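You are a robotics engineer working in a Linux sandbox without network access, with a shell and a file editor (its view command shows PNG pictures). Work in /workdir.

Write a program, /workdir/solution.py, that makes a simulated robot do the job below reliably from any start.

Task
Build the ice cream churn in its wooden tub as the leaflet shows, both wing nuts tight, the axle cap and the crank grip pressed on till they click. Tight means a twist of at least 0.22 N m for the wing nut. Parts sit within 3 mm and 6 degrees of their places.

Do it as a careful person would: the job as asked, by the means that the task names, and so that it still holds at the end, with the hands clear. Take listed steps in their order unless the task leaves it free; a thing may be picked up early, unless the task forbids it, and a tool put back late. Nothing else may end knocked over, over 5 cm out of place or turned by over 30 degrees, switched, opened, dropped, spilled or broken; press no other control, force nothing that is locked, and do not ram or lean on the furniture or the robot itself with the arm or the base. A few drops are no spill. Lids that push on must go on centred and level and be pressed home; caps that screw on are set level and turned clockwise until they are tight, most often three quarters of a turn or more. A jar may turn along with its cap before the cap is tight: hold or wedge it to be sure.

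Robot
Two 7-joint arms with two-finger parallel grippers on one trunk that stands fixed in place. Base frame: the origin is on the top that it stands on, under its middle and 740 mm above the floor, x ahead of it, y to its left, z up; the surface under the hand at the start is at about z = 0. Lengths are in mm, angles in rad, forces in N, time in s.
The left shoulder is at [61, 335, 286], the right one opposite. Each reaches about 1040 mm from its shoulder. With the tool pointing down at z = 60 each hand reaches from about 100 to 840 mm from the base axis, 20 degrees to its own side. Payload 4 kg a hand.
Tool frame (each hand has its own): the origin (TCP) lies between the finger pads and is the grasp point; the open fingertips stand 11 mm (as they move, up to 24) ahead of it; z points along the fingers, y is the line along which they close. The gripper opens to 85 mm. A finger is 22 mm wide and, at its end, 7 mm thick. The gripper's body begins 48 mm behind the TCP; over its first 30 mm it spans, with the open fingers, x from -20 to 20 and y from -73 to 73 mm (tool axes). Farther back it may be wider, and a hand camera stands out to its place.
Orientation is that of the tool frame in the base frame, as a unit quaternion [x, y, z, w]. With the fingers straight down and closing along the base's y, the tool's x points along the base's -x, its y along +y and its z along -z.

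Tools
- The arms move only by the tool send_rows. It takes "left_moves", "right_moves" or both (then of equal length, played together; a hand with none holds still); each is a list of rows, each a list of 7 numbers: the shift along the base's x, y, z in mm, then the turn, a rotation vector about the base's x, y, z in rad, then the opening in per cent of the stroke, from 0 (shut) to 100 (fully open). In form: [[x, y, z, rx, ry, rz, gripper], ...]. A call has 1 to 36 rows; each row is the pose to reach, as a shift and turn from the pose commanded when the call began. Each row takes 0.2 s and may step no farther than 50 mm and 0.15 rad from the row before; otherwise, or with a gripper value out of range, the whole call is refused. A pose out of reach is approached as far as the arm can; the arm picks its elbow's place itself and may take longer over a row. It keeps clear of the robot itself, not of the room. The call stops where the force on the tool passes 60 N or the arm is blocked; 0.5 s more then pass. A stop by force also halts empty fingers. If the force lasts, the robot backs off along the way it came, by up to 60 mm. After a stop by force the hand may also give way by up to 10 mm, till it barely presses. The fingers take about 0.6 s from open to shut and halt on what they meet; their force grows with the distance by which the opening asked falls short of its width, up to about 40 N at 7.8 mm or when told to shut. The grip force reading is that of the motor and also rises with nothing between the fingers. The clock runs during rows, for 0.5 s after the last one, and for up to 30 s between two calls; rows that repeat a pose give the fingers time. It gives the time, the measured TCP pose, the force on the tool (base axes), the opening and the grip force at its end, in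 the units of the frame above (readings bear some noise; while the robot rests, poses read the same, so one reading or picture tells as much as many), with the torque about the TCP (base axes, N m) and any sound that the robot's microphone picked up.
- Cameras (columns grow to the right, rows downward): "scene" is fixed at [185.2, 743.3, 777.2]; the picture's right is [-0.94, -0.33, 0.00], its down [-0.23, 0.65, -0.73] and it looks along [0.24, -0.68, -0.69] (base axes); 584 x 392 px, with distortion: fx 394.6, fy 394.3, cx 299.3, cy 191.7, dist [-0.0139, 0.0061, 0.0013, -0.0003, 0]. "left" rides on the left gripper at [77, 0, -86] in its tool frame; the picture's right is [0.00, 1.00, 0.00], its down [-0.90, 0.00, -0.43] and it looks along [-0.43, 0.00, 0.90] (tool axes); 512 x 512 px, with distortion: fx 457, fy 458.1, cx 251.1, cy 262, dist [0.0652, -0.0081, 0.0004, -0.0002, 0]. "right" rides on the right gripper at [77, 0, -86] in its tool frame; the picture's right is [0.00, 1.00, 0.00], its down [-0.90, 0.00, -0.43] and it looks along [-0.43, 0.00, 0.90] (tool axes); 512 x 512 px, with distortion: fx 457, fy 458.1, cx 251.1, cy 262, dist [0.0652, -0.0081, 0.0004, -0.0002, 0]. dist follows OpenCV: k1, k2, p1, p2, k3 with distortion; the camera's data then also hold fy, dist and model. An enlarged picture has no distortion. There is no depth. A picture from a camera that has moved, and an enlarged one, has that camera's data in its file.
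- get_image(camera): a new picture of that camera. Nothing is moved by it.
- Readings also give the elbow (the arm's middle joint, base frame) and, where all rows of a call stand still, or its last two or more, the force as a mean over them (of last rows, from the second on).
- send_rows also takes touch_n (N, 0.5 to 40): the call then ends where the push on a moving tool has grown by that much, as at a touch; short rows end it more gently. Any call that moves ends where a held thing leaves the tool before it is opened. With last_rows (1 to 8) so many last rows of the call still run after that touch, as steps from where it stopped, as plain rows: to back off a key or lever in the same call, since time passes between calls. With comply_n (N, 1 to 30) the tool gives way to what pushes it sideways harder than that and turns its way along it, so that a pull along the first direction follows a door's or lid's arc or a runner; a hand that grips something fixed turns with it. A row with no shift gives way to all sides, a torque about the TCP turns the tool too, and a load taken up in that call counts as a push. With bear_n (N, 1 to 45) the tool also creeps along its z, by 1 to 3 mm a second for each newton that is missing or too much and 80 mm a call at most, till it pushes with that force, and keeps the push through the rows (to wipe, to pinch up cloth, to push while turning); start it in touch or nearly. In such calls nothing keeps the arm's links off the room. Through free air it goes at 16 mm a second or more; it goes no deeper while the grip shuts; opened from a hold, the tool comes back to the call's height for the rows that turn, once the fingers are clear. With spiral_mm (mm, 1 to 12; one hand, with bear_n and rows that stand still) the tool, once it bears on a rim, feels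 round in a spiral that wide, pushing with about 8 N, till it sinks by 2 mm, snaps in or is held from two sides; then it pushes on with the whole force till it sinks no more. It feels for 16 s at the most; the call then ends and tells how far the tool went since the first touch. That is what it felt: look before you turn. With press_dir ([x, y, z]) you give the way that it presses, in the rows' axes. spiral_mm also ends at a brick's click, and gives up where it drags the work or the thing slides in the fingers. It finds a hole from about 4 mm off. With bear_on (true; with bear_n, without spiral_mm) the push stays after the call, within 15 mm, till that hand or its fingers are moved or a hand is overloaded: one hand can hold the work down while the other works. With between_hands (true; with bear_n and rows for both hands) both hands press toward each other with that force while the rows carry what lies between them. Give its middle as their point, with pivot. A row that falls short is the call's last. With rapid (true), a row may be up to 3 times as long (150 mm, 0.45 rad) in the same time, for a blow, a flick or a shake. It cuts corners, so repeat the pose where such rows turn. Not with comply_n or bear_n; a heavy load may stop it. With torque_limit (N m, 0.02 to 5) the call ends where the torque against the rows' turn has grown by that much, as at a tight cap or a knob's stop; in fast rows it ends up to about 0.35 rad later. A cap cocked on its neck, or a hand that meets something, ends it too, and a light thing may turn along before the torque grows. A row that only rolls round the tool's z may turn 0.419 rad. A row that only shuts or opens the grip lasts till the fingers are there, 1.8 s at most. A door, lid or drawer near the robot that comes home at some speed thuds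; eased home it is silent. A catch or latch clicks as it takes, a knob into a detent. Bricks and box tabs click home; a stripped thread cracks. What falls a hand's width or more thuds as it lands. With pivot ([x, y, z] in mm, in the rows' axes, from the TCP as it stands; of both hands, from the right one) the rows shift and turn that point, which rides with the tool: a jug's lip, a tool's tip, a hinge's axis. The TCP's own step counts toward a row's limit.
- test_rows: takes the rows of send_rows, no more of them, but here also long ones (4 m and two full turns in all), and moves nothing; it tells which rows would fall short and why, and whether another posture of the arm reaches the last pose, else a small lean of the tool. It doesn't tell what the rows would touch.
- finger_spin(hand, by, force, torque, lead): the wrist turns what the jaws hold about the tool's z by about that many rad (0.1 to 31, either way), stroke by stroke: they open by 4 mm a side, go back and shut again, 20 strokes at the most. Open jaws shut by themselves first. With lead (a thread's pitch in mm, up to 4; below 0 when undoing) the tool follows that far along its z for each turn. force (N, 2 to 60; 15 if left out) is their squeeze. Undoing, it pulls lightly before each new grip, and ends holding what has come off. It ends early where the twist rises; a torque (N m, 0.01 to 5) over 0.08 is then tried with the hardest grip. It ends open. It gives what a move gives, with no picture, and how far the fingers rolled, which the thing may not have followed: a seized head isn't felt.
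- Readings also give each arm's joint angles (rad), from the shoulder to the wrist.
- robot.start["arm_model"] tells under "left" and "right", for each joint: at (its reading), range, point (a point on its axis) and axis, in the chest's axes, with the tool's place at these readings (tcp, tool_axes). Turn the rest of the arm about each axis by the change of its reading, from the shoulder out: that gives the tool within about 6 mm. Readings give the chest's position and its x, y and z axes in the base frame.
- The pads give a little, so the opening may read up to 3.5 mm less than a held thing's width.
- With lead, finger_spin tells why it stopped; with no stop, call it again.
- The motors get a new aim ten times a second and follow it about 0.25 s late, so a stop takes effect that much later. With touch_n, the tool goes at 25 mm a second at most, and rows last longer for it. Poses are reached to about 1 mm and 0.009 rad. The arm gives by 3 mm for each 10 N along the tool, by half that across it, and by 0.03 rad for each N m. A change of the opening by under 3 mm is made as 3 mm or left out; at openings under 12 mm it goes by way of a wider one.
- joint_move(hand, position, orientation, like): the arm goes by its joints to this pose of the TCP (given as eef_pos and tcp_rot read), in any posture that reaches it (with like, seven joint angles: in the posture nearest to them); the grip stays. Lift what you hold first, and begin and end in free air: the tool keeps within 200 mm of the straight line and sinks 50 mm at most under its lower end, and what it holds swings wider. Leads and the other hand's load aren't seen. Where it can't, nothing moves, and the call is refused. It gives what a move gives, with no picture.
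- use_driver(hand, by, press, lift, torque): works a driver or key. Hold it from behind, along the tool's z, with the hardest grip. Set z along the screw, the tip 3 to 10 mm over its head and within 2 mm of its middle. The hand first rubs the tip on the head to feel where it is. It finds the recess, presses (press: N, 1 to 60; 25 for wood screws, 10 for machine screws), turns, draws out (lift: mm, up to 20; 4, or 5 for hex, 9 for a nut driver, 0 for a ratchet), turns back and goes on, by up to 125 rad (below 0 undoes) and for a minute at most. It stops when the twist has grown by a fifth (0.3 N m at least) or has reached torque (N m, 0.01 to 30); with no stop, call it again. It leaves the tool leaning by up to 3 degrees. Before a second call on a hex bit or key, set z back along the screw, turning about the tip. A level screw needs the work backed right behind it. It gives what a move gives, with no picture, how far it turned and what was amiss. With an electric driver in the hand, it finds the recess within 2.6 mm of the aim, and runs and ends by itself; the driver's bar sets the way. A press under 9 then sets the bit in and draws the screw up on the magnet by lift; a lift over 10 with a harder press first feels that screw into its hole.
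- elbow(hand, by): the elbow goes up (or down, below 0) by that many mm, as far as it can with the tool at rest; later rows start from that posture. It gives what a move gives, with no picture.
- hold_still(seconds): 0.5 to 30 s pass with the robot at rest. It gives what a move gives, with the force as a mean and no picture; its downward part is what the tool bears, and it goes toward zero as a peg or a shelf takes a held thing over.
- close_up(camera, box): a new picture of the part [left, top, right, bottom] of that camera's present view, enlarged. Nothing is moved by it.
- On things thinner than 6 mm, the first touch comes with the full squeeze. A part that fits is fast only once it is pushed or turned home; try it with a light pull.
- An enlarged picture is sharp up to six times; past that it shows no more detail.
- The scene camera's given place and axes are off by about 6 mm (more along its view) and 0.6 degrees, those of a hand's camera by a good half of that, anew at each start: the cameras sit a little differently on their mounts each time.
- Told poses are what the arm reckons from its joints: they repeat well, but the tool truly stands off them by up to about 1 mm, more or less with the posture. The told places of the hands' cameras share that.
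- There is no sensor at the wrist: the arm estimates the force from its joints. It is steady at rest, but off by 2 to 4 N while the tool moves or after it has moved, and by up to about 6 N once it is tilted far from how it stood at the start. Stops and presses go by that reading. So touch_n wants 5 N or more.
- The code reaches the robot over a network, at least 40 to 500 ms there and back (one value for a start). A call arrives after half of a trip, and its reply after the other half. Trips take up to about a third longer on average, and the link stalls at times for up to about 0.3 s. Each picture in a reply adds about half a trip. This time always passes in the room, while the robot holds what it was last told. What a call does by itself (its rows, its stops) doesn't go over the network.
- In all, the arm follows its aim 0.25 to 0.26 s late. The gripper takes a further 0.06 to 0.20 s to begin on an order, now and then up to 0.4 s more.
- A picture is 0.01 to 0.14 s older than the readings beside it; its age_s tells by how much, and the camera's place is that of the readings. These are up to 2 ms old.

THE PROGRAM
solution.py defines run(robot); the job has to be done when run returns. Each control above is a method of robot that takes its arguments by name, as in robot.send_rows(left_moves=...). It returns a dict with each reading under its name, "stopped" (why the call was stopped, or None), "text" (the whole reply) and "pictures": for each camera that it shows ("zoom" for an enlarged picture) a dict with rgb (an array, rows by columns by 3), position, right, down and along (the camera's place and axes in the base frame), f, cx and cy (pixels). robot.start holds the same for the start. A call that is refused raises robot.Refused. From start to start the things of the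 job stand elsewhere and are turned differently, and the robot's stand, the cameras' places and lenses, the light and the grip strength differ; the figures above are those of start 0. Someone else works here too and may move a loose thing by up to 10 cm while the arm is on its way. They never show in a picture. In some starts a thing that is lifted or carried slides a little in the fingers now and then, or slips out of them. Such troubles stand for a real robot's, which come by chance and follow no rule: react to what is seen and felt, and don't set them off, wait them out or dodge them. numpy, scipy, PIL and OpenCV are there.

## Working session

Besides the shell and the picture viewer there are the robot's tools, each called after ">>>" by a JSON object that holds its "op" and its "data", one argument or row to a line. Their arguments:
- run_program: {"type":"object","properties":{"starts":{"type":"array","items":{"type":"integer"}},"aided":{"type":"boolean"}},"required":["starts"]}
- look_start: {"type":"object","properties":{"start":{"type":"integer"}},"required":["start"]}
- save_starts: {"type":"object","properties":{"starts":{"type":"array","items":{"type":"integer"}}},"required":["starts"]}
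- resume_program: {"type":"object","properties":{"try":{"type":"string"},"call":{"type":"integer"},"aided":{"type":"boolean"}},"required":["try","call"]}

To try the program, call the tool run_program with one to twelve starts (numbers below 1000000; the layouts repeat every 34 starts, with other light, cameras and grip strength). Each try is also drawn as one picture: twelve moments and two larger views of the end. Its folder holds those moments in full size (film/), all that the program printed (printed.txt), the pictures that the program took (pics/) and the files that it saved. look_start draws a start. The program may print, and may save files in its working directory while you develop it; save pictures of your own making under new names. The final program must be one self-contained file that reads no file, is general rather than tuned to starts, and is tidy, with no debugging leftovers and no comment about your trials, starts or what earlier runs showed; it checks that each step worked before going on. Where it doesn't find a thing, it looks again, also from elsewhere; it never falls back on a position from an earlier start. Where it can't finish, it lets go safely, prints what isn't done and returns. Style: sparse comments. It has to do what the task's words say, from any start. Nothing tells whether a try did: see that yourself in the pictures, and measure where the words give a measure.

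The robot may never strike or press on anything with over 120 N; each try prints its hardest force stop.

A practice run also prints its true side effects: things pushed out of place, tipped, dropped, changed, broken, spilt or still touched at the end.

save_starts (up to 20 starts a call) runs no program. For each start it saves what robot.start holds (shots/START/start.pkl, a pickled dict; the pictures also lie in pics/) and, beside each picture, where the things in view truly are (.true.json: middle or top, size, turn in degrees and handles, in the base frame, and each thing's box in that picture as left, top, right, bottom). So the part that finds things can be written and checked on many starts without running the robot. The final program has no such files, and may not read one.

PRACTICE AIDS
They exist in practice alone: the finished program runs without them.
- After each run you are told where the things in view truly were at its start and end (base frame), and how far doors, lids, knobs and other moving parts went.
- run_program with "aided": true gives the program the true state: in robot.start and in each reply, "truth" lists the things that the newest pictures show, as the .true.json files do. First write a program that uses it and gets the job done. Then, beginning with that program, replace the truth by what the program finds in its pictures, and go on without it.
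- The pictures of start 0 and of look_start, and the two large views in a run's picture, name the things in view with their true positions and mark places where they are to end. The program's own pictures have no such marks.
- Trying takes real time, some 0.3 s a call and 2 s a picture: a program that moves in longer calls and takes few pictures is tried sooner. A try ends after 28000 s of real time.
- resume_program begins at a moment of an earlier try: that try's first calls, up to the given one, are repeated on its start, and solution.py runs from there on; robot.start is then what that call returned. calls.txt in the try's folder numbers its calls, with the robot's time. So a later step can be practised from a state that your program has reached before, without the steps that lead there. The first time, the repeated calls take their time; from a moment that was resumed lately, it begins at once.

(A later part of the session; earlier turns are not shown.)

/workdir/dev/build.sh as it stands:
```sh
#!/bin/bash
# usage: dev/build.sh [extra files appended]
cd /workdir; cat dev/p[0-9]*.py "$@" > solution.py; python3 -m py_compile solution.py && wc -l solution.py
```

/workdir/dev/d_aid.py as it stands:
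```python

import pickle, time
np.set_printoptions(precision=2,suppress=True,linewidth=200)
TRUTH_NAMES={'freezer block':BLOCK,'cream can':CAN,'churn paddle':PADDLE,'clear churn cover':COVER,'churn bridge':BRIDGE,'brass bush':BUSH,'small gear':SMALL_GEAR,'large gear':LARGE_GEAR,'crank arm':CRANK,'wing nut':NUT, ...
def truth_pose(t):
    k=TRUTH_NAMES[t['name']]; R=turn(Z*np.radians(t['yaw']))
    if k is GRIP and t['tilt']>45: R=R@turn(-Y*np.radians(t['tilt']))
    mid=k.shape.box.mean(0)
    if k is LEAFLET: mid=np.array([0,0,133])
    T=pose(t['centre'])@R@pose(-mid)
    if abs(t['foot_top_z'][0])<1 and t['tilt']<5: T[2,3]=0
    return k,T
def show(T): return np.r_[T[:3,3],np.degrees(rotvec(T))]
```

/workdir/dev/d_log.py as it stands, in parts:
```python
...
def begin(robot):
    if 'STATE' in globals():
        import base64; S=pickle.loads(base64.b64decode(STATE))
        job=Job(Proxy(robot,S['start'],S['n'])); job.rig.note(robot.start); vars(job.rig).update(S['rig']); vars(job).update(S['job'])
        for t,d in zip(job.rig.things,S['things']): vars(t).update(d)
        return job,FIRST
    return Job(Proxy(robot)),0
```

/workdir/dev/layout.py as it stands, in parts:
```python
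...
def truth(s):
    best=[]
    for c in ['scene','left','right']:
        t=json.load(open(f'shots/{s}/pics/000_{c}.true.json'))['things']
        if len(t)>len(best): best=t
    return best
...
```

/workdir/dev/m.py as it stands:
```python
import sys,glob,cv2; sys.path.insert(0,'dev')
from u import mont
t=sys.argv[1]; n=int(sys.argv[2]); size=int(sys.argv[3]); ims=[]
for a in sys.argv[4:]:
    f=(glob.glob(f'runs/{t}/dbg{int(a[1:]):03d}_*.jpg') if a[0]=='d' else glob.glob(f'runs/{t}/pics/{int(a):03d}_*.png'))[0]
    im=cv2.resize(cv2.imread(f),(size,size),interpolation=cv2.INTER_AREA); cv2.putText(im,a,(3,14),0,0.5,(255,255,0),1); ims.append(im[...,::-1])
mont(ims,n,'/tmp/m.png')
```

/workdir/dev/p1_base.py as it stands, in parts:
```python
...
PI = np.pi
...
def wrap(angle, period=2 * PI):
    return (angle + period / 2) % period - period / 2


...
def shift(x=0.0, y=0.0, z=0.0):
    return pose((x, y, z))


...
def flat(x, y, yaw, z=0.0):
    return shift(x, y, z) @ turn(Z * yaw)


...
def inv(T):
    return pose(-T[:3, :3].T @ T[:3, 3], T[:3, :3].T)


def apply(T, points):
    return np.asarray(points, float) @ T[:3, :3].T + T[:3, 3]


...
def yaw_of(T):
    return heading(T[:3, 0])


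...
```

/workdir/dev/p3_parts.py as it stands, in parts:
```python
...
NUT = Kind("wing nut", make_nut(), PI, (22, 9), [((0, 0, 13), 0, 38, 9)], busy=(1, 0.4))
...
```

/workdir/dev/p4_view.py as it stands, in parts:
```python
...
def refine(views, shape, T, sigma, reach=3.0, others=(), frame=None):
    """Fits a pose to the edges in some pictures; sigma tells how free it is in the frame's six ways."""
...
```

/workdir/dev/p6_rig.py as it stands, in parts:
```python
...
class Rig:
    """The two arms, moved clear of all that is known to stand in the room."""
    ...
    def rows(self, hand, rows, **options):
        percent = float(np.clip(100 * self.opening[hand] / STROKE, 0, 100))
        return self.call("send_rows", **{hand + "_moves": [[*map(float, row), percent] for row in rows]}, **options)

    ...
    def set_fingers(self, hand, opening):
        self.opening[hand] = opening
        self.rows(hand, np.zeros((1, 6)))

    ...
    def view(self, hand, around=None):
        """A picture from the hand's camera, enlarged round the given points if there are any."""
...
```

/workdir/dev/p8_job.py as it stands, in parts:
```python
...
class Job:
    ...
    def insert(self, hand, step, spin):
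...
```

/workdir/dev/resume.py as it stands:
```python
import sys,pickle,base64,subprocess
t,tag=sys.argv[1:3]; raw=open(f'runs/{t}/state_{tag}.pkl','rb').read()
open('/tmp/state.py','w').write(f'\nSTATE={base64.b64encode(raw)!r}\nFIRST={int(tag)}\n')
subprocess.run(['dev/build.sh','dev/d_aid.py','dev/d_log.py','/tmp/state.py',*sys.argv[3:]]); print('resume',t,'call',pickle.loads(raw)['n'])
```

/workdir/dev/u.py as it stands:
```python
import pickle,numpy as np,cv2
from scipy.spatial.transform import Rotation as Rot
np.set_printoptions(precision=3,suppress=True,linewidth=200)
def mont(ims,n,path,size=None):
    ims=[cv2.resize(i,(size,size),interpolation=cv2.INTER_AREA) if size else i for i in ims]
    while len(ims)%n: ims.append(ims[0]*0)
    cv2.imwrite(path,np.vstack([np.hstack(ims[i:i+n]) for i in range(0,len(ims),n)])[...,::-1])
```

View /tmp/m.png

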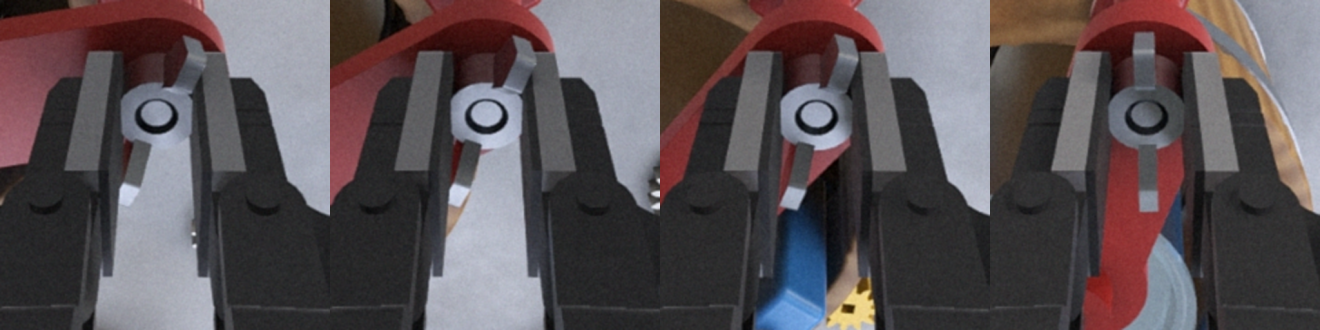

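```bash
cd /workdir && cat > dev/e4.py <<'E'
def run(robot):
    job,first=begin(robot); rig=job.rig; hand='left'; Rig.call=_call
    rig.folded={'right'}
    nut=NUT.shape
    tool=rig.tool(hand)
    T=flat(tool[0,3],tool[1,3],yaw_of(tool)+PI/2+0.3,169.5)
    def look(tag):
        nonlocal T
        v=rig.view(hand,apply(T,nut.sparse))
        T=refine([v],nut,T,(1,1,1,0.0,0.0,0.3),2.5)
        r=rig.now
        print(tag,'tool',round(yaw_of(rig.tool(hand)),3),'nut',round(yaw_of(T),3),T[:3,3].round(1),'rel',round(wrap(yaw_of(T)-yaw_of(rig.tool(hand)),PI),3))
    def st(r): return f"M={r[hand+'_ft_torque'][2]} F={r[hand+'_wrist_force']} w={r[hand+'_grip_width']}/{r[hand+'_grip_force']} {r['stopped']} {r.get('heard')}"
    look('stop')
    rig.set_fingers(hand,48); look('open')
    # put the wings along the tool's x, 0.35 toward the driving edge
    d=wrap(yaw_of(T)-0.35-yaw_of(rig.tool(hand)),PI)
    if d<0: d+=PI
    rig.rows(hand,np.linspace(0,(0,0,0,0,0,d),9)[1:]); look('rolled')
    rig.set_fingers(hand,19); print(st(rig.now)); look('straddle')
    for k in range(16):
        r=rig.rows(hand,[(0,0,0,0,0,-0.06)]*2); print(k,st(r)); look(k)
        if r[hand+'_grip_width']>23 or r.get('heard'): break
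    rig.set_fingers(hand,48); print(st(rig.now)); look('open')
E
python3 dev/resume.py 015_start0 6 dev/e4.py
```

```text
1380 solution.py
resume 015_start0 call 139
```

>>> {"op": "resume_program", "data": {
  "try": "015_start0",
  "call": 235
}}

```text
start 0: the program ran to its end; ended at 499 s after 29 calls; force stops 0; side effects: none; picture: runs/016_start0/film.png
truly, at the start (base frame, mm): freezer block middle [344.0, 179.0, 66.0], turned -44.0 degrees; freezer block middle [521.0, 70.0, 66.0], turned 139.0 degrees; cream can middle [574.0, 232.0, 64.0], turned 108.0 degrees; churn paddle middle [353.0, -324.0, 86.0], turned 41.0 degrees; clear churn cover middle [497.0, 381.0, 11.0], turned -126.0 degrees; churn bridge middle [397.0, -189.0, 26.0], turned -164.0 degrees; brass bush middle [310.0, 238.0, 9.0], turned 68.0 degrees; small gear middle [160.0, 89.0, 5.0], turned -150.0 degrees; large gear middle [124.0, -125.0, 11.0], turned 83.0 degrees; crank arm middle [670.0, -255.0, 15.0], turned -89.0 degrees; wing nut middle [412.0, 230.0, 9.0], turned -136.0 degrees; wing nut middle [551.0, -16.0, 9.0], turned 139.0 degrees; axle cap middle [165.0, -213.0, 8.0], turned -150.0 degrees; wooden crank grip middle [259.0, -310.0, 12.0], turned -33.0 degrees; churn tub middle [345.0, 0.0, 90.0], turned -90.0 degrees; leaflet middle [749.0, 36.0, 133.0], turned -90.0 degrees
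truly, at the end (base frame, mm): freezer block middle [412.0, 0.0, 78.0], turned -90.0 degrees; freezer block middle [280.0, -1.0, 78.0], turned 90.0 degrees; cream can middle [344.0, -1.0, 76.0], turned 104.0 degrees; churn paddle middle [345.0, -1.0, 102.0], turned 90.0 degrees; clear churn cover middle [344.0, -1.0, 145.0], turned 165.0 degrees; churn bridge middle [345.0, 0.0, 186.0], turned -90.0 degrees; brass bush middle [310.0, 238.0, 9.0], turned 68.0 degrees; small gear middle [160.0, 89.0, 5.0], turned -150.0 degrees; large gear middle [124.0, -125.0, 11.0], turned 83.0 degrees; crank arm middle [670.0, -255.0, 15.0], turned -89.0 degrees; wing nut middle [345.0, -112.0, 179.0], turned -80.0 degrees; wing nut middle [551.0, -16.0, 9.0], turned 139.0 degrees; axle cap middle [165.0, -213.0, 8.0], turned -150.0 degrees; wooden crank grip middle [255.0, -316.0, 12.0], turned -111.0 degrees; churn tub middle [345.0, 0.0, 90.0], turned -90.0 degrees; leaflet middle [749.0, 36.0, 133.0], turned -90.0 degrees
45.2 -111.3  169.7] rel 0.386
1 M=0.08 F=[0.5, -0.5, -1.8] w=18.8/0.3 None None
   [6] look wingnut d=[-0.18 -0.21  0.2  -0.   -0.   -0.09] sc=0.22>0.37/233 at [ 344.99 -111.51  169.93   -0.      0.    116.98]
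1 tool 1.603 nut 2.042 [ 345.  -111.5  169.9] rel 0.438
2 M=0.06 F=[0.9, -0.3, -1.7] w=18.8/0.1 None None
   [7] look wingnut d=[-0.05  0.18 -0.09 -0.   -0.    0.13] sc=0.31>0.35/241 at [ 344.95 -111.34  169.84   -0.      0.    117.12]
2 tool 1.537 nut 2.044 [ 344.9 -111.3  169.8] rel 0.507
3 M=-0.12 F=[-0.5, -0.5, -0.1] w=18.8/0.9 None None
   [8] look wingnut d=[ 0.04 -0.05  0.16 -0.   -0.   -0.46] sc=0.32>0.35/226 at [ 344.99 -111.38  170.     -0.      0.    116.66]
3 tool 1.475 nut 2.036 [ 345.  -111.4  170. ] rel 0.561
4 M=0.01 F=[-1.3, -0.6, -2.3] w=20.0/3.1 None None
   [9] look wingnut d=[ 0.06  0.03  0.13 -0.   -0.   -0.36] sc=0.33>0.34/225 at [ 345.05 -111.35  170.13   -0.      0.    116.3 ]
4 tool 1.423 nut 2.03 [ 345.  -111.4  170.1] rel 0.606
5 M=0.29 F=[-3.5, 0.9, -0.5] w=18.4/9.9 None None
   [10] look wingnut d=[ 0.05  0.04  0.1  -0.   -0.   -5.65] sc=0.25>0.34/224 at [ 345.1  -111.32  170.22   -0.      0.    110.65]
5 tool 1.363 nut 1.931 [ 345.1 -111.3  170.2] rel 0.569
6 M=0.31 F=[-3.7, -0.5, -0.4] w=18.4/9.7 None None
   [11] look wingnut d=[ 0.1   0.1   0.05 -0.   -0.   -3.01] sc=0.28>0.35/224 at [ 345.2  -111.22  170.27   -0.      0.    107.64]
6 tool 1.31 nut 1.879 [ 345.2 -111.2  170.3] rel 0.569
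7 M=0.49 F=[-3.2, -0.8, -0.2] w=18.8/10.6 None None
   [12] look wingnut d=[ 0.09  0.02  0.04 -0.   -0.   -3.39] sc=0.29>0.36/225 at [ 345.28 -111.19  170.31   -0.      0.    104.25]
7 tool 1.247 nut 1.82 [ 345.3 -111.2  170.3] rel 0.572
8 M=0.54 F=[-2.4, -0.9, -0.6] w=18.8/11.5 None None
   [13] look wingnut d=[ 0.07 -0.    0.05 -0.   -0.   -2.6 ] sc=0.29>0.36/223 at [ 345.36 -111.19  170.36   -0.      0.    101.65]
8 tool 1.191 nut 1.774 [ 345.4 -111.2  170.4] rel 0.583
9 M=-0.02 F=[1.9, 1.7, -0.9] w=29.1/1.6 stopped in row 2 (left hand): the held thing left the tool; the commanded pose is now the measured one None
   [14] look wingnut d=[ 0.06 -0.13  0.05 -0.    0.   -2.21] sc=0.23>0.35/244 at [ 345.42 -111.32  170.41   -0.      0.     99.44]
9 tool 1.124 nut 1.736 [ 345.4 -111.3  170.4] rel 0.611
M=-0.09 F=[1.9, 1.5, -0.9] w=48.0/0.0 None None
   [15] look wingnut d=[ 0.1   0.05 -0.11 -0.    0.    0.07] sc=0.31>0.36/244 at [ 345.52 -111.28  170.3    -0.      0.     99.51]
open tool 1.122 nut 1.737 [ 345.5 -111.3  170.3] rel 0.615
```

```bash
cd /workdir && grep -v "^   \[" runs/016_start0/printed.txt | cut -c1-200; python3 dev/m.py 016_start0 4 330 d9 d10 d13 d14
```

```text
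stop tool 0.178 nut 2.079 [ 345.2 -111.9  169.6] rel -1.24
open tool 0.178 nut 2.065 [ 345.2 -112.   169.8] rel -1.255
rolled tool 1.721 nut 2.045 [ 345.  -111.5  169.8] rel 0.323
M=-0.09 F=[1.2, -0.5, -1.2] w=18.8/0.1 None None
straddle tool 1.719 nut 2.044 [ 344.9 -111.6  169.8] rel 0.325
0 M=-0.08 F=[1.6, -0.2, -1.4] w=18.8/0.0 None None
0 tool 1.657 nut 2.043 [ 345.2 -111.3  169.7] rel 0.386
1 M=0.08 F=[0.5, -0.5, -1.8] w=18.8/0.3 None None
1 tool 1.603 nut 2.042 [ 345.  -111.5  169.9] rel 0.438
2 M=0.06 F=[0.9, -0.3, -1.7] w=18.8/0.1 None None
2 tool 1.537 nut 2.044 [ 344.9 -111.3  169.8] rel 0.507
3 M=-0.12 F=[-0.5, -0.5, -0.1] w=18.8/0.9 None None
3 tool 1.475 nut 2.036 [ 345.  -111.4  170. ] rel 0.561
4 M=0.01 F=[-1.3, -0.6, -2.3] w=20.0/3.1 None None
4 tool 1.423 nut 2.03 [ 345.  -111.4  170.1] rel 0.606
5 M=0.29 F=[-3.5, 0.9, -0.5] w=18.4/9.9 None None
5 tool 1.363 nut 1.931 [ 345.1 -111.3  170.2] rel 0.569
6 M=0.31 F=[-3.7, -0.5, -0.4] w=18.4/9.7 None None
6 tool 1.31 nut 1.879 [ 345.2 -111.2  170.3] rel 0.569
7 M=0.49 F=[-3.2, -0.8, -0.2] w=18.8/10.6 None None
7 tool 1.247 nut 1.82 [ 345.3 -111.2  170.3] rel 0.572
8 M=0.54 F=[-2.4, -0.9, -0.6] w=18.8/11.5 None None
8 tool 1.191 nut 1.774 [ 345.4 -111.2  170.4] rel 0.583
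9 M=-0.02 F=[1.9, 1.7, -0.9] w=29.1/1.6 stopped in row 2 (left hand): the held thing left the tool; the commanded pose is now the measured one None
9 tool 1.124 nut 1.736 [ 345.4 -111.3  170.4] rel 0.611
M=-0.09 F=[1.9, 1.5, -0.9] w=48.0/0.0 None None
open tool 1.122 nut 1.737 [ 345.5 -111.3  170.3] rel 0.615
```

View /tmp/m.png

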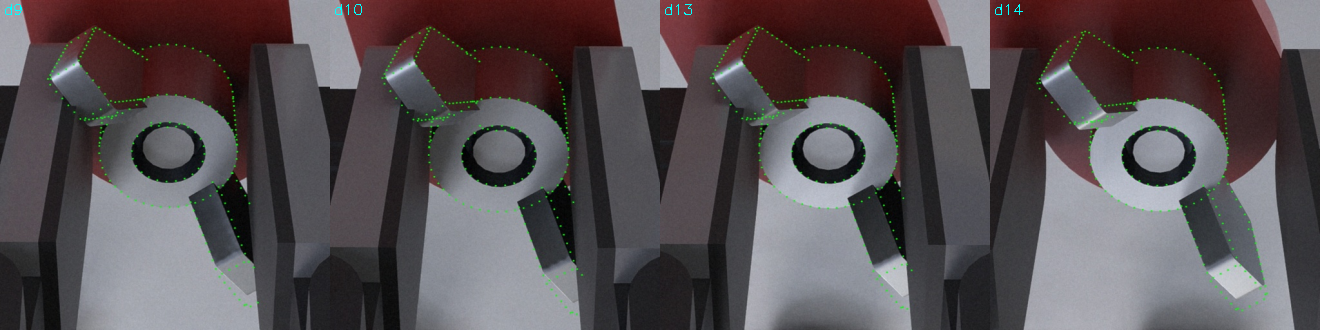

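```bash
cd /workdir && sed -i -e 's/rig.set_fingers(hand,19)/rig.set_fingers(hand,0)/' -e 's/range(16)/range(26)/' -e 's/>23 or/>26 or/' dev/e4.py && python3 dev/resume.py 015_start0 6 dev/e4.py
```

```text
1380 solution.py
resume 015_start0 call 139
```

>>> {"op": "resume_program", "data": {
  "try": "015_start0",
  "call": 235
}}

```text
start 0: the program ran to its end; ended at 522 s after 61 calls; force stops 0; side effects: none; picture: runs/017_start0/film.png
truly, at the start (base frame, mm): freezer block middle [344.0, 179.0, 66.0], turned -44.0 degrees; freezer block middle [521.0, 70.0, 66.0], turned 139.0 degrees; cream can middle [574.0, 232.0, 64.0], turned 108.0 degrees; churn paddle middle [353.0, -324.0, 86.0], turned 41.0 degrees; clear churn cover middle [497.0, 381.0, 11.0], turned -126.0 degrees; churn bridge middle [397.0, -189.0, 26.0], turned -164.0 degrees; brass bush middle [310.0, 238.0, 9.0], turned 68.0 degrees; small gear middle [160.0, 89.0, 5.0], turned -150.0 degrees; large gear middle [124.0, -125.0, 11.0], turned 83.0 degrees; crank arm middle [670.0, -255.0, 15.0], turned -89.0 degrees; wing nut middle [412.0, 230.0, 9.0], turned -136.0 degrees; wing nut middle [551.0, -16.0, 9.0], turned 139.0 degrees; axle cap middle [165.0, -213.0, 8.0], turned -150.0 degrees; wooden crank grip middle [259.0, -310.0, 12.0], turned -33.0 degrees; churn tub middle [345.0, 0.0, 90.0], turned -90.0 degrees; leaflet middle [749.0, 36.0, 133.0], turned -90.0 degrees
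truly, at the end (base frame, mm): freezer block middle [425.0, -4.0, 78.0], turned -99.0 degrees; freezer block middle [294.0, 15.0, 78.0], turned 81.0 degrees; cream can middle [358.0, 5.0, 76.0], turned 95.0 degrees; churn paddle middle [358.0, 5.0, 102.0], turned 82.0 degrees; clear churn cover middle [357.0, 5.0, 145.0], turned 157.0 degrees; churn bridge middle [359.0, 7.0, 186.0], turned -99.0 degrees; brass bush middle [310.0, 238.0, 9.0], turned 68.0 degrees; small gear middle [160.0, 89.0, 5.0], turned -150.0 degrees; large gear middle [124.0, -125.0, 11.0], turned 83.0 degrees; crank arm middle [670.0, -255.0, 15.0], turned -89.0 degrees; wing nut middle [342.0, -104.0, 179.0], turned -136.0 degrees; wing nut middle [551.0, -16.0, 9.0], turned 139.0 degrees; axle cap middle [165.0, -213.0, 8.0], turned -150.0 degrees; wooden crank grip middle [255.0, -316.0, 12.0], turned -111.0 degrees; churn tub middle [359.0, 6.0, 90.0], turned -99.0 degrees; leaflet middle [749.0, 36.0, 133.0], turned -90.0 degrees
5.6  -111.3   170.32   -0.      0.     70.93]
16 tool 0.73 nut 1.238 [ 345.6 -111.3  170.3] rel 0.508
17 M=1.08 F=[-1.7, -0.5, -1.6] w=16.4/39.9 None None
   [22] look wingnut d=[-0.01 -0.08 -0.03 -0.    0.   -3.16] sc=0.26>0.34/220 at [ 345.6  -111.38  170.29   -0.      0.     67.77]
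17 tool 0.668 nut 1.183 [ 345.6 -111.4  170.3] rel 0.515
18 M=1.16 F=[-2.0, -1.2, -1.1] w=16.8/40.2 None None
   [23] look wingnut d=[-0.11  0.04 -0.04 -0.    0.   -2.81] sc=0.26>0.34/222 at [ 345.49 -111.34  170.26   -0.      0.     64.96]
18 tool 0.615 nut 1.134 [ 345.5 -111.3  170.3] rel 0.519
19 M=1.37 F=[-1.7, -1.4, -1.6] w=16.8/40.0 None None
   [24] look wingnut d=[-0.14  0.13 -0.03 -0.   -0.   -2.98] sc=0.24>0.35/222 at [ 345.35 -111.21  170.23   -0.      0.     61.98]
19 tool 0.556 nut 1.082 [ 345.3 -111.2  170.2] rel 0.526
20 M=1.16 F=[-2.5, -1.0, -1.6] w=16.8/39.5 None None
   [25] look wingnut d=[-0.19  0.06  0.03 -0.    0.   -3.09] sc=0.22>0.36/221 at [ 345.15 -111.15  170.26   -0.      0.     58.89]
20 tool 0.497 nut 1.028 [ 345.2 -111.1  170.3] rel 0.531
21 M=1.28 F=[-2.4, 1.1, -1.7] w=17.2/39.9 None None
   [26] look wingnut d=[ 0.02 -0.17 -0.06 -0.    0.   -2.84] sc=0.27>0.37/222 at [ 345.18 -111.32  170.2    -0.      0.     56.05]
21 tool 0.44 nut 0.978 [ 345.2 -111.3  170.2] rel 0.539
22 M=1.27 F=[-2.5, 1.6, -2.1] w=18.0/39.1 None None
   [27] look wingnut d=[-0.14  0.07  0.05 -0.   -0.   -2.11] sc=0.31>0.38/222 at [ 345.03 -111.25  170.25   -0.      0.     53.94]
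22 tool 0.378 nut 0.941 [ 345.  -111.2  170.3] rel 0.564
23 M=0.95 F=[-6.0, 7.6, -0.7] w=16.4/40.0 None None
   [28] look wingnut d=[ 0.37  0.34 -0.28 -0.    0.    7.39] sc=0.08>0.12/158 at [ 345.41 -110.91  169.97   -0.      0.     61.33]
23 tool 0.304 nut 1.07 [ 345.4 -110.9  170. ] rel 0.767
24 M=0.77 F=[-7.1, 8.9, 0.2] w=16.4/39.4 None None
   [29] look wingnut d=[ 0.01  0.39 -0.06 -0.    0.   -1.67] sc=0.08>0.12/158 at [ 345.42 -110.52  169.91   -0.      0.     59.66]
24 tool 0.247 nut 1.041 [ 345.4 -110.5  169.9] rel 0.794
25 M=0.81 F=[-7.4, 8.7, -0.2] w=16.4/39.9 None None
   [30] look wingnut d=[ 0.54  0.24 -0.4  -0.    0.    0.33] sc=0.03>0.08/146 at [ 345.96 -110.27  169.51   -0.      0.     59.99]
25 tool 0.189 nut 1.047 [ 346.  -110.3  169.5] rel 0.858
M=0.1 F=[0.8, -0.2, -2.5] w=47.6/0.0 None None
   [31] look wingnut d=[ 0.07 -0.07 -0.03 -0.    0.    1.73] sc=0.00>0.01/250 at [ 346.03 -110.34  169.48   -0.      0.     61.73]
open tool 0.188 nut 1.077 [ 346.  -110.3  169.5] rel 0.889
```

```bash
cd /workdir && grep -v "^   \[" runs/017_start0/printed.txt | cut -c1-200 | paste - - | cut -c1-200
```

```text
stop tool 0.178 nut 2.08 [ 345.2 -111.9  169.6] rel -1.24	open tool 0.178 nut 2.065 [ 345.3 -112.1  169.8] rel -1.255
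rolled tool 1.724 nut 2.044 [ 345.1 -111.8  169.8] rel 0.321	M=-0.11 F=[-0.2, 0.0, -1.3] w=15.2/40.0 None None
straddle tool 1.713 nut 2.043 [ 345.  -111.6  169.7] rel 0.33	0 M=-0.02 F=[-1.8, -0.6, -1.1] w=14.8/39.7 None None
0 tool 1.66 nut 2.041 [ 345.  -111.5  169.8] rel 0.381	1 M=0.28 F=[-3.5, -1.1, -1.2] w=14.8/39.4 None None
1 tool 1.603 nut 2.017 [ 345.  -111.4  169.9] rel 0.414	2 M=0.29 F=[-3.3, -1.2, -0.8] w=14.8/39.7 None None
2 tool 1.546 nut 1.971 [ 345.1 -111.3  170.1] rel 0.425	3 M=0.2 F=[-3.5, -1.7, 0.0] w=15.2/40.0 None None
3 tool 1.491 nut 1.92 [ 345.1 -111.3  170.2] rel 0.429	4 M=0.32 F=[-3.5, -1.2, 0.5] w=15.2/40.1 None None
4 tool 1.429 nut 1.862 [ 345.2 -111.2  170.3] rel 0.433	5 M=0.35 F=[-3.5, -0.3, -0.6] w=15.2/40.0 None None
5 tool 1.368 nut 1.809 [ 345.2 -111.1  170.3] rel 0.44	6 M=0.46 F=[-2.1, -1.3, -0.5] w=15.2/39.7 None None
6 tool 1.313 nut 1.762 [ 345.3 -111.1  170.4] rel 0.449	7 M=0.42 F=[-1.6, -1.4, -0.6] w=15.2/39.6 None None
7 tool 1.253 nut 1.708 [ 345.4 -111.1  170.4] rel 0.455	8 M=0.53 F=[-1.0, -3.0, -1.3] w=15.2/39.9 None None
8 tool 1.192 nut 1.661 [ 345.4 -111.1  170.5] rel 0.469	9 M=0.61 F=[-2.9, -1.4, -0.5] w=15.6/39.4 None None
9 tool 1.135 nut 1.61 [ 345.6 -111.1  170.5] rel 0.475	10 M=0.65 F=[-2.3, -1.8, -1.6] w=15.6/39.5 None None
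10 tool 1.075 nut 1.552 [ 345.5 -111.1  170.5] rel 0.477	11 M=0.59 F=[-0.2, -1.5, -0.9] w=15.6/39.8 None None
11 tool 1.02 nut 1.501 [ 345.6 -111.   170.4] rel 0.481	12 M=0.81 F=[-1.9, -1.7, -0.8] w=15.9/40.1 None None
12 tool 0.962 nut 1.447 [ 345.6 -111.1  170.4] rel 0.485	13 M=0.74 F=[-3.2, -1.5, 0.1] w=15.9/39.9 None None
13 tool 0.902 nut 1.388 [ 345.5 -111.1  170.4] rel 0.486	14 M=0.81 F=[-2.5, -1.6, -0.4] w=15.9/39.3 None None
14 tool 0.844 nut 1.339 [ 345.5 -111.1  170.4] rel 0.495	15 M=0.77 F=[-3.1, -0.5, 0.0] w=16.4/40.7 None None
15 tool 0.787 nut 1.287 [ 345.6 -111.2  170.4] rel 0.5	16 M=0.97 F=[-2.2, -0.3, -1.6] w=16.4/40.2 None None
16 tool 0.73 nut 1.238 [ 345.6 -111.3  170.3] rel 0.508	17 M=1.08 F=[-1.7, -0.5, -1.6] w=16.4/39.9 None None
17 tool 0.668 nut 1.183 [ 345.6 -111.4  170.3] rel 0.515	18 M=1.16 F=[-2.0, -1.2, -1.1] w=16.8/40.2 None None
18 tool 0.615 nut 1.134 [ 345.5 -111.3  170.3] rel 0.519	19 M=1.37 F=[-1.7, -1.4, -1.6] w=16.8/40.0 None None
19 tool 0.556 nut 1.082 [ 345.3 -111.2  170.2] rel 0.526	20 M=1.16 F=[-2.5, -1.0, -1.6] w=16.8/39.5 None None
20 tool 0.497 nut 1.028 [ 345.2 -111.1  170.3] rel 0.531	21 M=1.28 F=[-2.4, 1.1, -1.7] w=17.2/39.9 None None
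21 tool 0.44 nut 0.978 [ 345.2 -111.3  170.2] rel 0.539	22 M=1.27 F=[-2.5, 1.6, -2.1] w=18.0/39.1 None None
22 tool 0.378 nut 0.941 [ 345.  -111.2  170.3] rel 0.564	23 M=0.95 F=[-6.0, 7.6, -0.7] w=16.4/40.0 None None
23 tool 0.304 nut 1.07 [ 345.4 -110.9  170. ] rel 0.767	24 M=0.77 F=[-7.1, 8.9, 0.2] w=16.4/39.4 None None
24 tool 0.247 nut 1.041 [ 345.4 -110.5  169.9] rel 0.794	25 M=0.81 F=[-7.4, 8.7, -0.2] w=16.4/39.9 None None
25 tool 0.189 nut 1.047 [ 346.  -110.3  169.5] rel 0.858	M=0.1 F=[0.8, -0.2, -2.5] w=47.6/0.0 None None
open tool 0.188 nut 1.077 [ 346.  -110.3  169.5] rel 0.889	
```

```bash
cd /workdir && grep -h "screw" runs/012_start0/printed.txt runs/013_start0/printed.txt runs/014_start0/printed.txt | grep " q=" | sed -e 's/part=.*M=/M=/' -e 's/  */ /g' | cut -c1-120 | head -40; python3 - <<'E'
import sys; sys.path.insert(0,'dev')
import pickle,numpy as np
s=pickle.load(open('shots/0/start.pkl','rb'))
print(s['arm_model']['left']['range'])
exec(open('dev/d_data.py').read())
from layout import truth
for k in range(34):
    t=[x for x in truth(k) if x['name']=='churn tub'][0]
    T=flat(*t['centre'][:2],np.radians(t['yaw'])); W=inv(T@shift(0,525,0))
    print(k,t['centre'][:2],t['yaw'],'wall dist L,R',(-apply(W,[(60,330,0),(60,-330,0)])[:,1]).round())
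E
```

```text
315 screw l [0.0, 0.0, -3.0, -0.0] {'touch_n': 7} M=[0.05, 0.25, 0.02] q=[ 0. -1.6] 
319 screw l [0.0, 0.0, -0.6, -3.1] {'torque_limit': 0.3} M=[-0.28, 0.29, -0.09] q=[-0.9 1.1] 
321 screw l [0.0, 0.0, 0.0, 0.0] M=[-0.32, 0.37, -0.12] q=[-0.9 1.1] 
324 screw l [0.0, 0.0, 0.0, 3.1] M=[-0.02, -0.13, 0.07] q=[ 1.5 -0.9] 
326 screw l [0.0, 0.0, 0.0, 0.0] M=[-0.07, 0.0, 0.06] q=[ 1.5 -0.9] 
329 screw l [0.0, 0.0, -0.6, -3.1] {'torque_limit': 0.3} M=[0.02, 0.15, -0.08] q=[-0.9 1.1] 
330 screw l [0.0, 0.0, 0.0, 0.0] M=[-0.02, 0.3, -0.05] q=[-0.9 1.1] 
333 screw l [0.0, 0.0, 0.0, 3.1] M=[-0.03, 0.14, -0.05] q=[ 1.5 -0.9] 
336 screw l [0.0, 0.0, 0.0, 0.0] M=[0.01, 0.45, -0.12] q=[ 1.5 -0.9] 
341 screw l [0.0, 0.0, -0.6, -3.1] {'torque_limit': 0.3} M=[-0.19, 0.13, -0.05] q=[-0.9 1.1] 
342 screw l [0.0, 0.0, 0.0, 0.0] M=[-0.16, 0.22, -0.07] q=[-0.9 1.1] 
345 screw l [0.0, 0.0, 0.0, 3.1] M=[0.06, 0.28, -0.07] q=[ 1.5 -0.9] 
347 screw l [0.0, 0.0, 0.0, 0.0] M=[0.11, 0.31, -0.16] q=[ 1.5 -0.9] 
351 screw l [0.0, 0.0, -0.6, -3.1] {'torque_limit': 0.3} M=[-0.05, 0.42, -0.02] q=[-0.4 0.6] stopped in row 10 (left han
352 screw l [0.0, 0.0, 0.0, -0.0] M=[0.06, 0.48, -0.05] q=[-0.4 0.7] 
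353 screw l [0.0, 0.0, 0.0, -0.0] M=[0.09, 0.12, 0.22] q=[-0.4 0.7] 
355 screw l [0.0, 0.0, 0.0, -0.0] M=[-0.02, 0.27, 0.06] q=[-0.4 0.8] 
356 screw l [0.0, 0.0, 0.0, -0.0] M=[-0.07, 0.41, 0.23] q=[-0.4 0.8] 
357 screw l [0.0, 0.0, 0.0, -0.0] M=[-0.23, 0.64, 0.11] q=[-0.4 0.8] 
358 screw l [0.0, 0.0, 0.0, -0.0] M=[0.03, 0.49, 0.02] q=[-0.4 0.9] 
360 screw l [0.0, 0.0, 0.0, -0.0] M=[-0.11, 0.68, 0.05] q=[-0.4 0.9] 
361 screw l [0.0, 0.0, 0.0, -0.0] M=[0.1, 0.44, -0.05] q=[-0.5 0.9] 
399 screw l [0.0, 0.0, -3.0, 0.0] {'touch_n': 7} M=[0.06, 0.52, 0.01] q=[ 0.1 -1.5] 
403 screw l [0.0, 0.0, -0.6, -3.1] {'torque_limit': 0.3} M=[0.18, 0.33, 0.05] q=[-1.4 0.8] 
405 screw l [0.0, 0.0, 0.0, 0.0] M=[0.18, 0.31, 0.01] q=[-1.4 0.8] 
408 screw l [0.0, 0.0, 0.0, 3.1] M=[0.18, 0.31, -0.07] q=[ 0.9 -1.2] 
409 screw l [0.0, 0.0, 0.0, 0.0] M=[0.17, 0.43, -0.07] q=[ 0.9 -1.2] 
413 screw l [0.0, 0.0, -0.6, -3.1] {'torque_limit': 0.3} M=[0.19, 0.04, -0.22] q=[-1.2 1. ] 
414 screw l [0.0, 0.0, 0.0, 0.0] M=[0.16, 0.05, -0.24] q=[-1.2 1. ] 
417 screw l [0.0, 0.0, 0.0, 3.1] M=[-0.08, 0.06, 0.01] q=[ 1.2 -1. ] 
420 screw l [0.0, 0.0, 0.0, 0.0] M=[0.04, 0.12, -0.01] q=[ 1.2 -1. ] 
423 screw l [0.0, 0.0, -0.6, -3.1] {'torque_limit': 0.3} M=[-0.03, 0.32, 0.07] q=[-1. 1.2] 
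424 screw l [0.0, 0.0, 0.0, 0.0] M=[-0.09, 0.3, 0.03] q=[-1. 1.2] 
427 screw l [0.0, 0.0, 0.0, 3.1] M=[0.01, 0.52, 0.07] q=[ 1.4 -0.9] 
429 screw l [0.0, 0.0, 0.0, 0.0] M=[0.1, 0.36, -0.07] q=[ 1.4 -0.9] 
432 screw l [0.0, 0.0, -0.6, -3.1] {'torque_limit': 0.3} M=[-0.24, 0.6, -0.09] q=[-0.8 1.3] 
434 screw l [0.0, 0.0, 0.0, 0.0] M=[-0.26, 0.56, -0.13] q=[-0.8 1.3] 
437 screw l [0.0, 0.0, 0.0, 3.1] M=[-0.01, -0.11, -0.02] q=[ 1.6 -0.7] 
439 screw l [0.0, 0.0, 0.0, 0.0] M=[-0.01, -0.11, -0.02] q=[ 1.6 -0.7] 
442 screw l [0.0, 0.0, -0.6, -3.1] {'torque_limit': 0.3} M=[0.41, 0.43, 0.03] q=[-0.3 1.5] 
[[-3.05433, 3.05433], [-2.19911, 2.19911], [-3.05433, 3.05433], [0.03491, 2.53073], [-3.05433, 3.05433], [-2.04204, 2.04204], [-3.05433, 3.05433]]
0 [345.0, 0.0] -90.0 wall dist L,R [810. 810.]
1 [345.0, 0.0] -90.0 wall dist L,R [810. 810.]
2 [295.0, 50.0] -90.0 wall dist L,R [760. 760.]
3 [345.0, 0.0] -90.0 wall dist L,R [810. 810.]
4 [345.0, 100.0] -90.0 wall dist L,R [810. 810.]
5 [550.0, 5.0] -180.0 wall dist L,R [850. 190.]
6 [350.0, -216.0] -45.0 wall dist L,R [344. 811.]
7 [345.0, 0.0] -90.0 wall dist L,R [810. 810.]
8 [550.0, 5.0] -180.0 wall dist L,R [850. 190.]
9 [345.0, -100.0] -90.0 wall dist L,R [810. 810.]
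10 [345.0, 0.0] -90.0 wall dist L,R [810. 810.]
11 [295.0, 50.0] -90.0 wall dist L,R [760. 760.]
12 [245.0, 100.0] -90.0 wall dist L,R [710. 710.]
13 [350.0, -216.0] -45.0 wall dist L,R [344. 811.]
14 [345.0, 0.0] -90.0 wall dist L,R [810. 810.]
15 [195.0, 50.0] -90.0 wall dist L,R [660. 660.]
16 [345.0, -200.0] -90.0 wall dist L,R [810. 810.]
17 [600.0, -55.0] 0.0 wall dist L,R [140. 800.]
18 [550.0, -5.0] 0.0 wall dist L,R [190. 850.]
19 [550.0, -5.0] 0.0 wall dist L,R [190. 850.]
20 [550.0, 5.0] -180.0 wall dist L,R [850. 190.]
21 [245.0, -100.0] -90.0 wall dist L,R [710. 710.]
22 [345.0, -100.0] -90.0 wall dist L,R [810. 810.]
23 [345.0, 0.0] -90.0 wall dist L,R [810. 810.]
24 [550.0, -5.0] 0.0 wall dist L,R [190. 850.]
25 [350.0, -145.0] -45.0 wall dist L,R [394. 861.]
26 [350.0, -216.0] -45.0 wall dist L,R [344. 811.]
27 [345.0, 100.0] -90.0 wall dist L,R [810. 810.]
28 [350.0, -216.0] -45.0 wall dist L,R [344. 811.]
29 [345.0, -100.0] -90.0 wall dist L,R [810. 810.]
30 [345.0, 100.0] -90.0 wall dist L,R [810. 810.]
31 [295.0, 50.0] -90.0 wall dist L,R [760. 760.]
32 [350.0, -216.0] -45.0 wall dist L,R [344. 811.]
33 [550.0, 5.0] -180.0 wall dist L,R [850. 190.]
```

```bash
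cd /workdir
cat dev/d_sift.py | head -70; grep -n "def survey" -A45 dev/x*.py dev/t*.py runs/010_start6/solution.py | cut -d- -f3- | head -5; sed -n '/^def run/,$p' runs/010_start6/solution.py | head -60; grep -h "stopped in" runs/01[1-4]_start0/printed.txt | head -2 | cut -c1-50; cat dev/fake.py
```

```text
exec(open('dev/d_fit.py').read())
from scipy.optimize import least_squares
def matches(V,tol=8,maxpairs=400):
    sift=cv2.SIFT_create(contrastThreshold=0.015); F=[]
    for v in V:
        m=np.full(v.rgb.shape[:2],255,np.uint8); m[325:,:110]=0; m[325:,400:]=0; m[:12]=0
        k,d=sift.detectAndCompute(cv2.cvtColor(v.rgb,cv2.COLOR_RGB2GRAY),m); F.append((np.array([p.pt for p in k])-0.25,d))
    M=[]
    bf=cv2.BFMatcher()
    for i,j in itertools.combinations(range(len(V)),2):
        if norm(V[i].eye-V[j].eye)<30: continue
        mm=[a for a,b in bf.knnMatch(F[i][1],F[j][1],2) if a.distance<.7*b.distance]
        if len(mm)<5: continue
        a=F[i][0][[m.queryIdx for m in mm]]; b=F[j][0][[m.trainIdx for m in mm]]
        ok=abs(gap(V[i],V[i].T,a,V[j],V[j].T,b)[0])<tol
        if ok.sum()>4: M.append((i,j,a[ok],b[ok]))
    return M
def gap(v,T,a,w,U,b):
    r=unit(np.c_[(a-v.centre)/v.f,np.ones(len(a))])@T[:3,:3].T; s=unit(np.c_[(b-w.centre)/w.f,np.ones(len(b))])@U[:3,:3].T
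    n=np.cross(r,s); d=U[:3,3]-T[:3,3]
    t=(np.cross(d,s)*n).sum(1)/(n*n).sum(1)
    return unit(n)@d, T[:3,3]+r*t[:,None]
def run(robot):
    rig=Rig(robot); log=[]
    def pic(h,tag,around=None):
        v=rig.view(h,around); log.append(dict(tag=tag,hand=h,rgb=v.rgb,f=v.f,centre=v.centre,told=v.told,tool=v.tool,width=rig.width(h)))
    def look(h,eye,tgt,roll=0):
        T=rig.vantage(h,np.array(eye,float),np.array(tgt,float),roll)
        q=rig.arms[h].solve(T)
        if q is None or rig.way_clearance(h,[q])<20: return False
        rig.travel(h,T); return True
    h='left'
    look(h,(400,20,700),(400,0,0)); pic(h,'first')
    tr=robot.start['truth']
    for t in tr:
        k,T=truth_pose(t); th=Thing(k); th.T=T; rig.things.append(th)
    
    tub=[t for t in rig.things if t.kind is TUB][0].T
    lf=[t for t in rig.things if t.kind is LEAFLET]
    rig.wall=tub@shift(0,500,0)
    if look(h,(400,20,650),apply(tub,(0,390,130))): pic(h,'leaf')
    else: print('no leaf view')
    for x,y in ((-250,170),(-250,-140),(250,-140),(250,170)):
        tgt=apply(tub,(x,y,0)); done=False
        for back in (0,100,200,300,400):
            for hh in (h,HANDS[h=='left']) if back>200 else (h,):
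                eye=tgt+Z*560+back*way(heading(np.array([400,0,0])-tgt))
                if not done and look(hh,eye,tgt): done=True; h=hh; pic(h,'grid')
    h='left'
    base=heading(tub[:3,3]-rig.arms[h].root[:3,3])
    for r in (1.8,0,-1.8):
        T=pose(tub[:3,3]+Z*350)@turn(Z*(base+PI+r))@turn(Y*PI)@shift(40,0,0)
        q=rig.arms[h].solve(T)
        if q is None or rig.way_clearance(h,[q])<20: print('no cal',r); continue
        rig.travel(h,T); pic(h,'cal')
    pickle.dump(dict(log=log,truth=tr),open('log.pkl','wb'))
311 insert l [0.37, 0.16, -15.43, -0.0, -0.0, 0.0,
324 insert l [4.57, 8.46, -8.73, 0.0, 0.01, -0.01,
import pickle, numpy as np, sys
sys.path.insert(0,'dev')
from layout import truth
class Fake:
    class Refused(Exception): pass
    def __init__(s,n,M):
        s.M=M; s.start=pickle.load(open(f'shots/{n}/start.pkl','rb')); s.start['truth']=truth(n); s.now=dict(s.start); s.arms={h:M.Arm(h,s.start) for h in M.HANDS}; s.moves=[]
    def put(s,hand,q):
        T=s.arms[hand].place(np.array(q))[0]
        s.now.update({hand+'_joint angles':list(q),hand+'_eef_pos':T[:3,3],hand+'_tcp_rot':s.M.Rotation.from_matrix(T[:3,:3]).as_quat()})
    def joint_move(s,hand,position,orientation,like):
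        s.moves.append((hand,np.array(s.now[hand+'_joint angles']),np.array(like)))
        s.now['time']+=1+3*abs(np.array(like)-s.now[hand+'_joint angles']).max(); s.put(hand,like); return dict(s.now)
    def get_image(s,camera): return s.start
```

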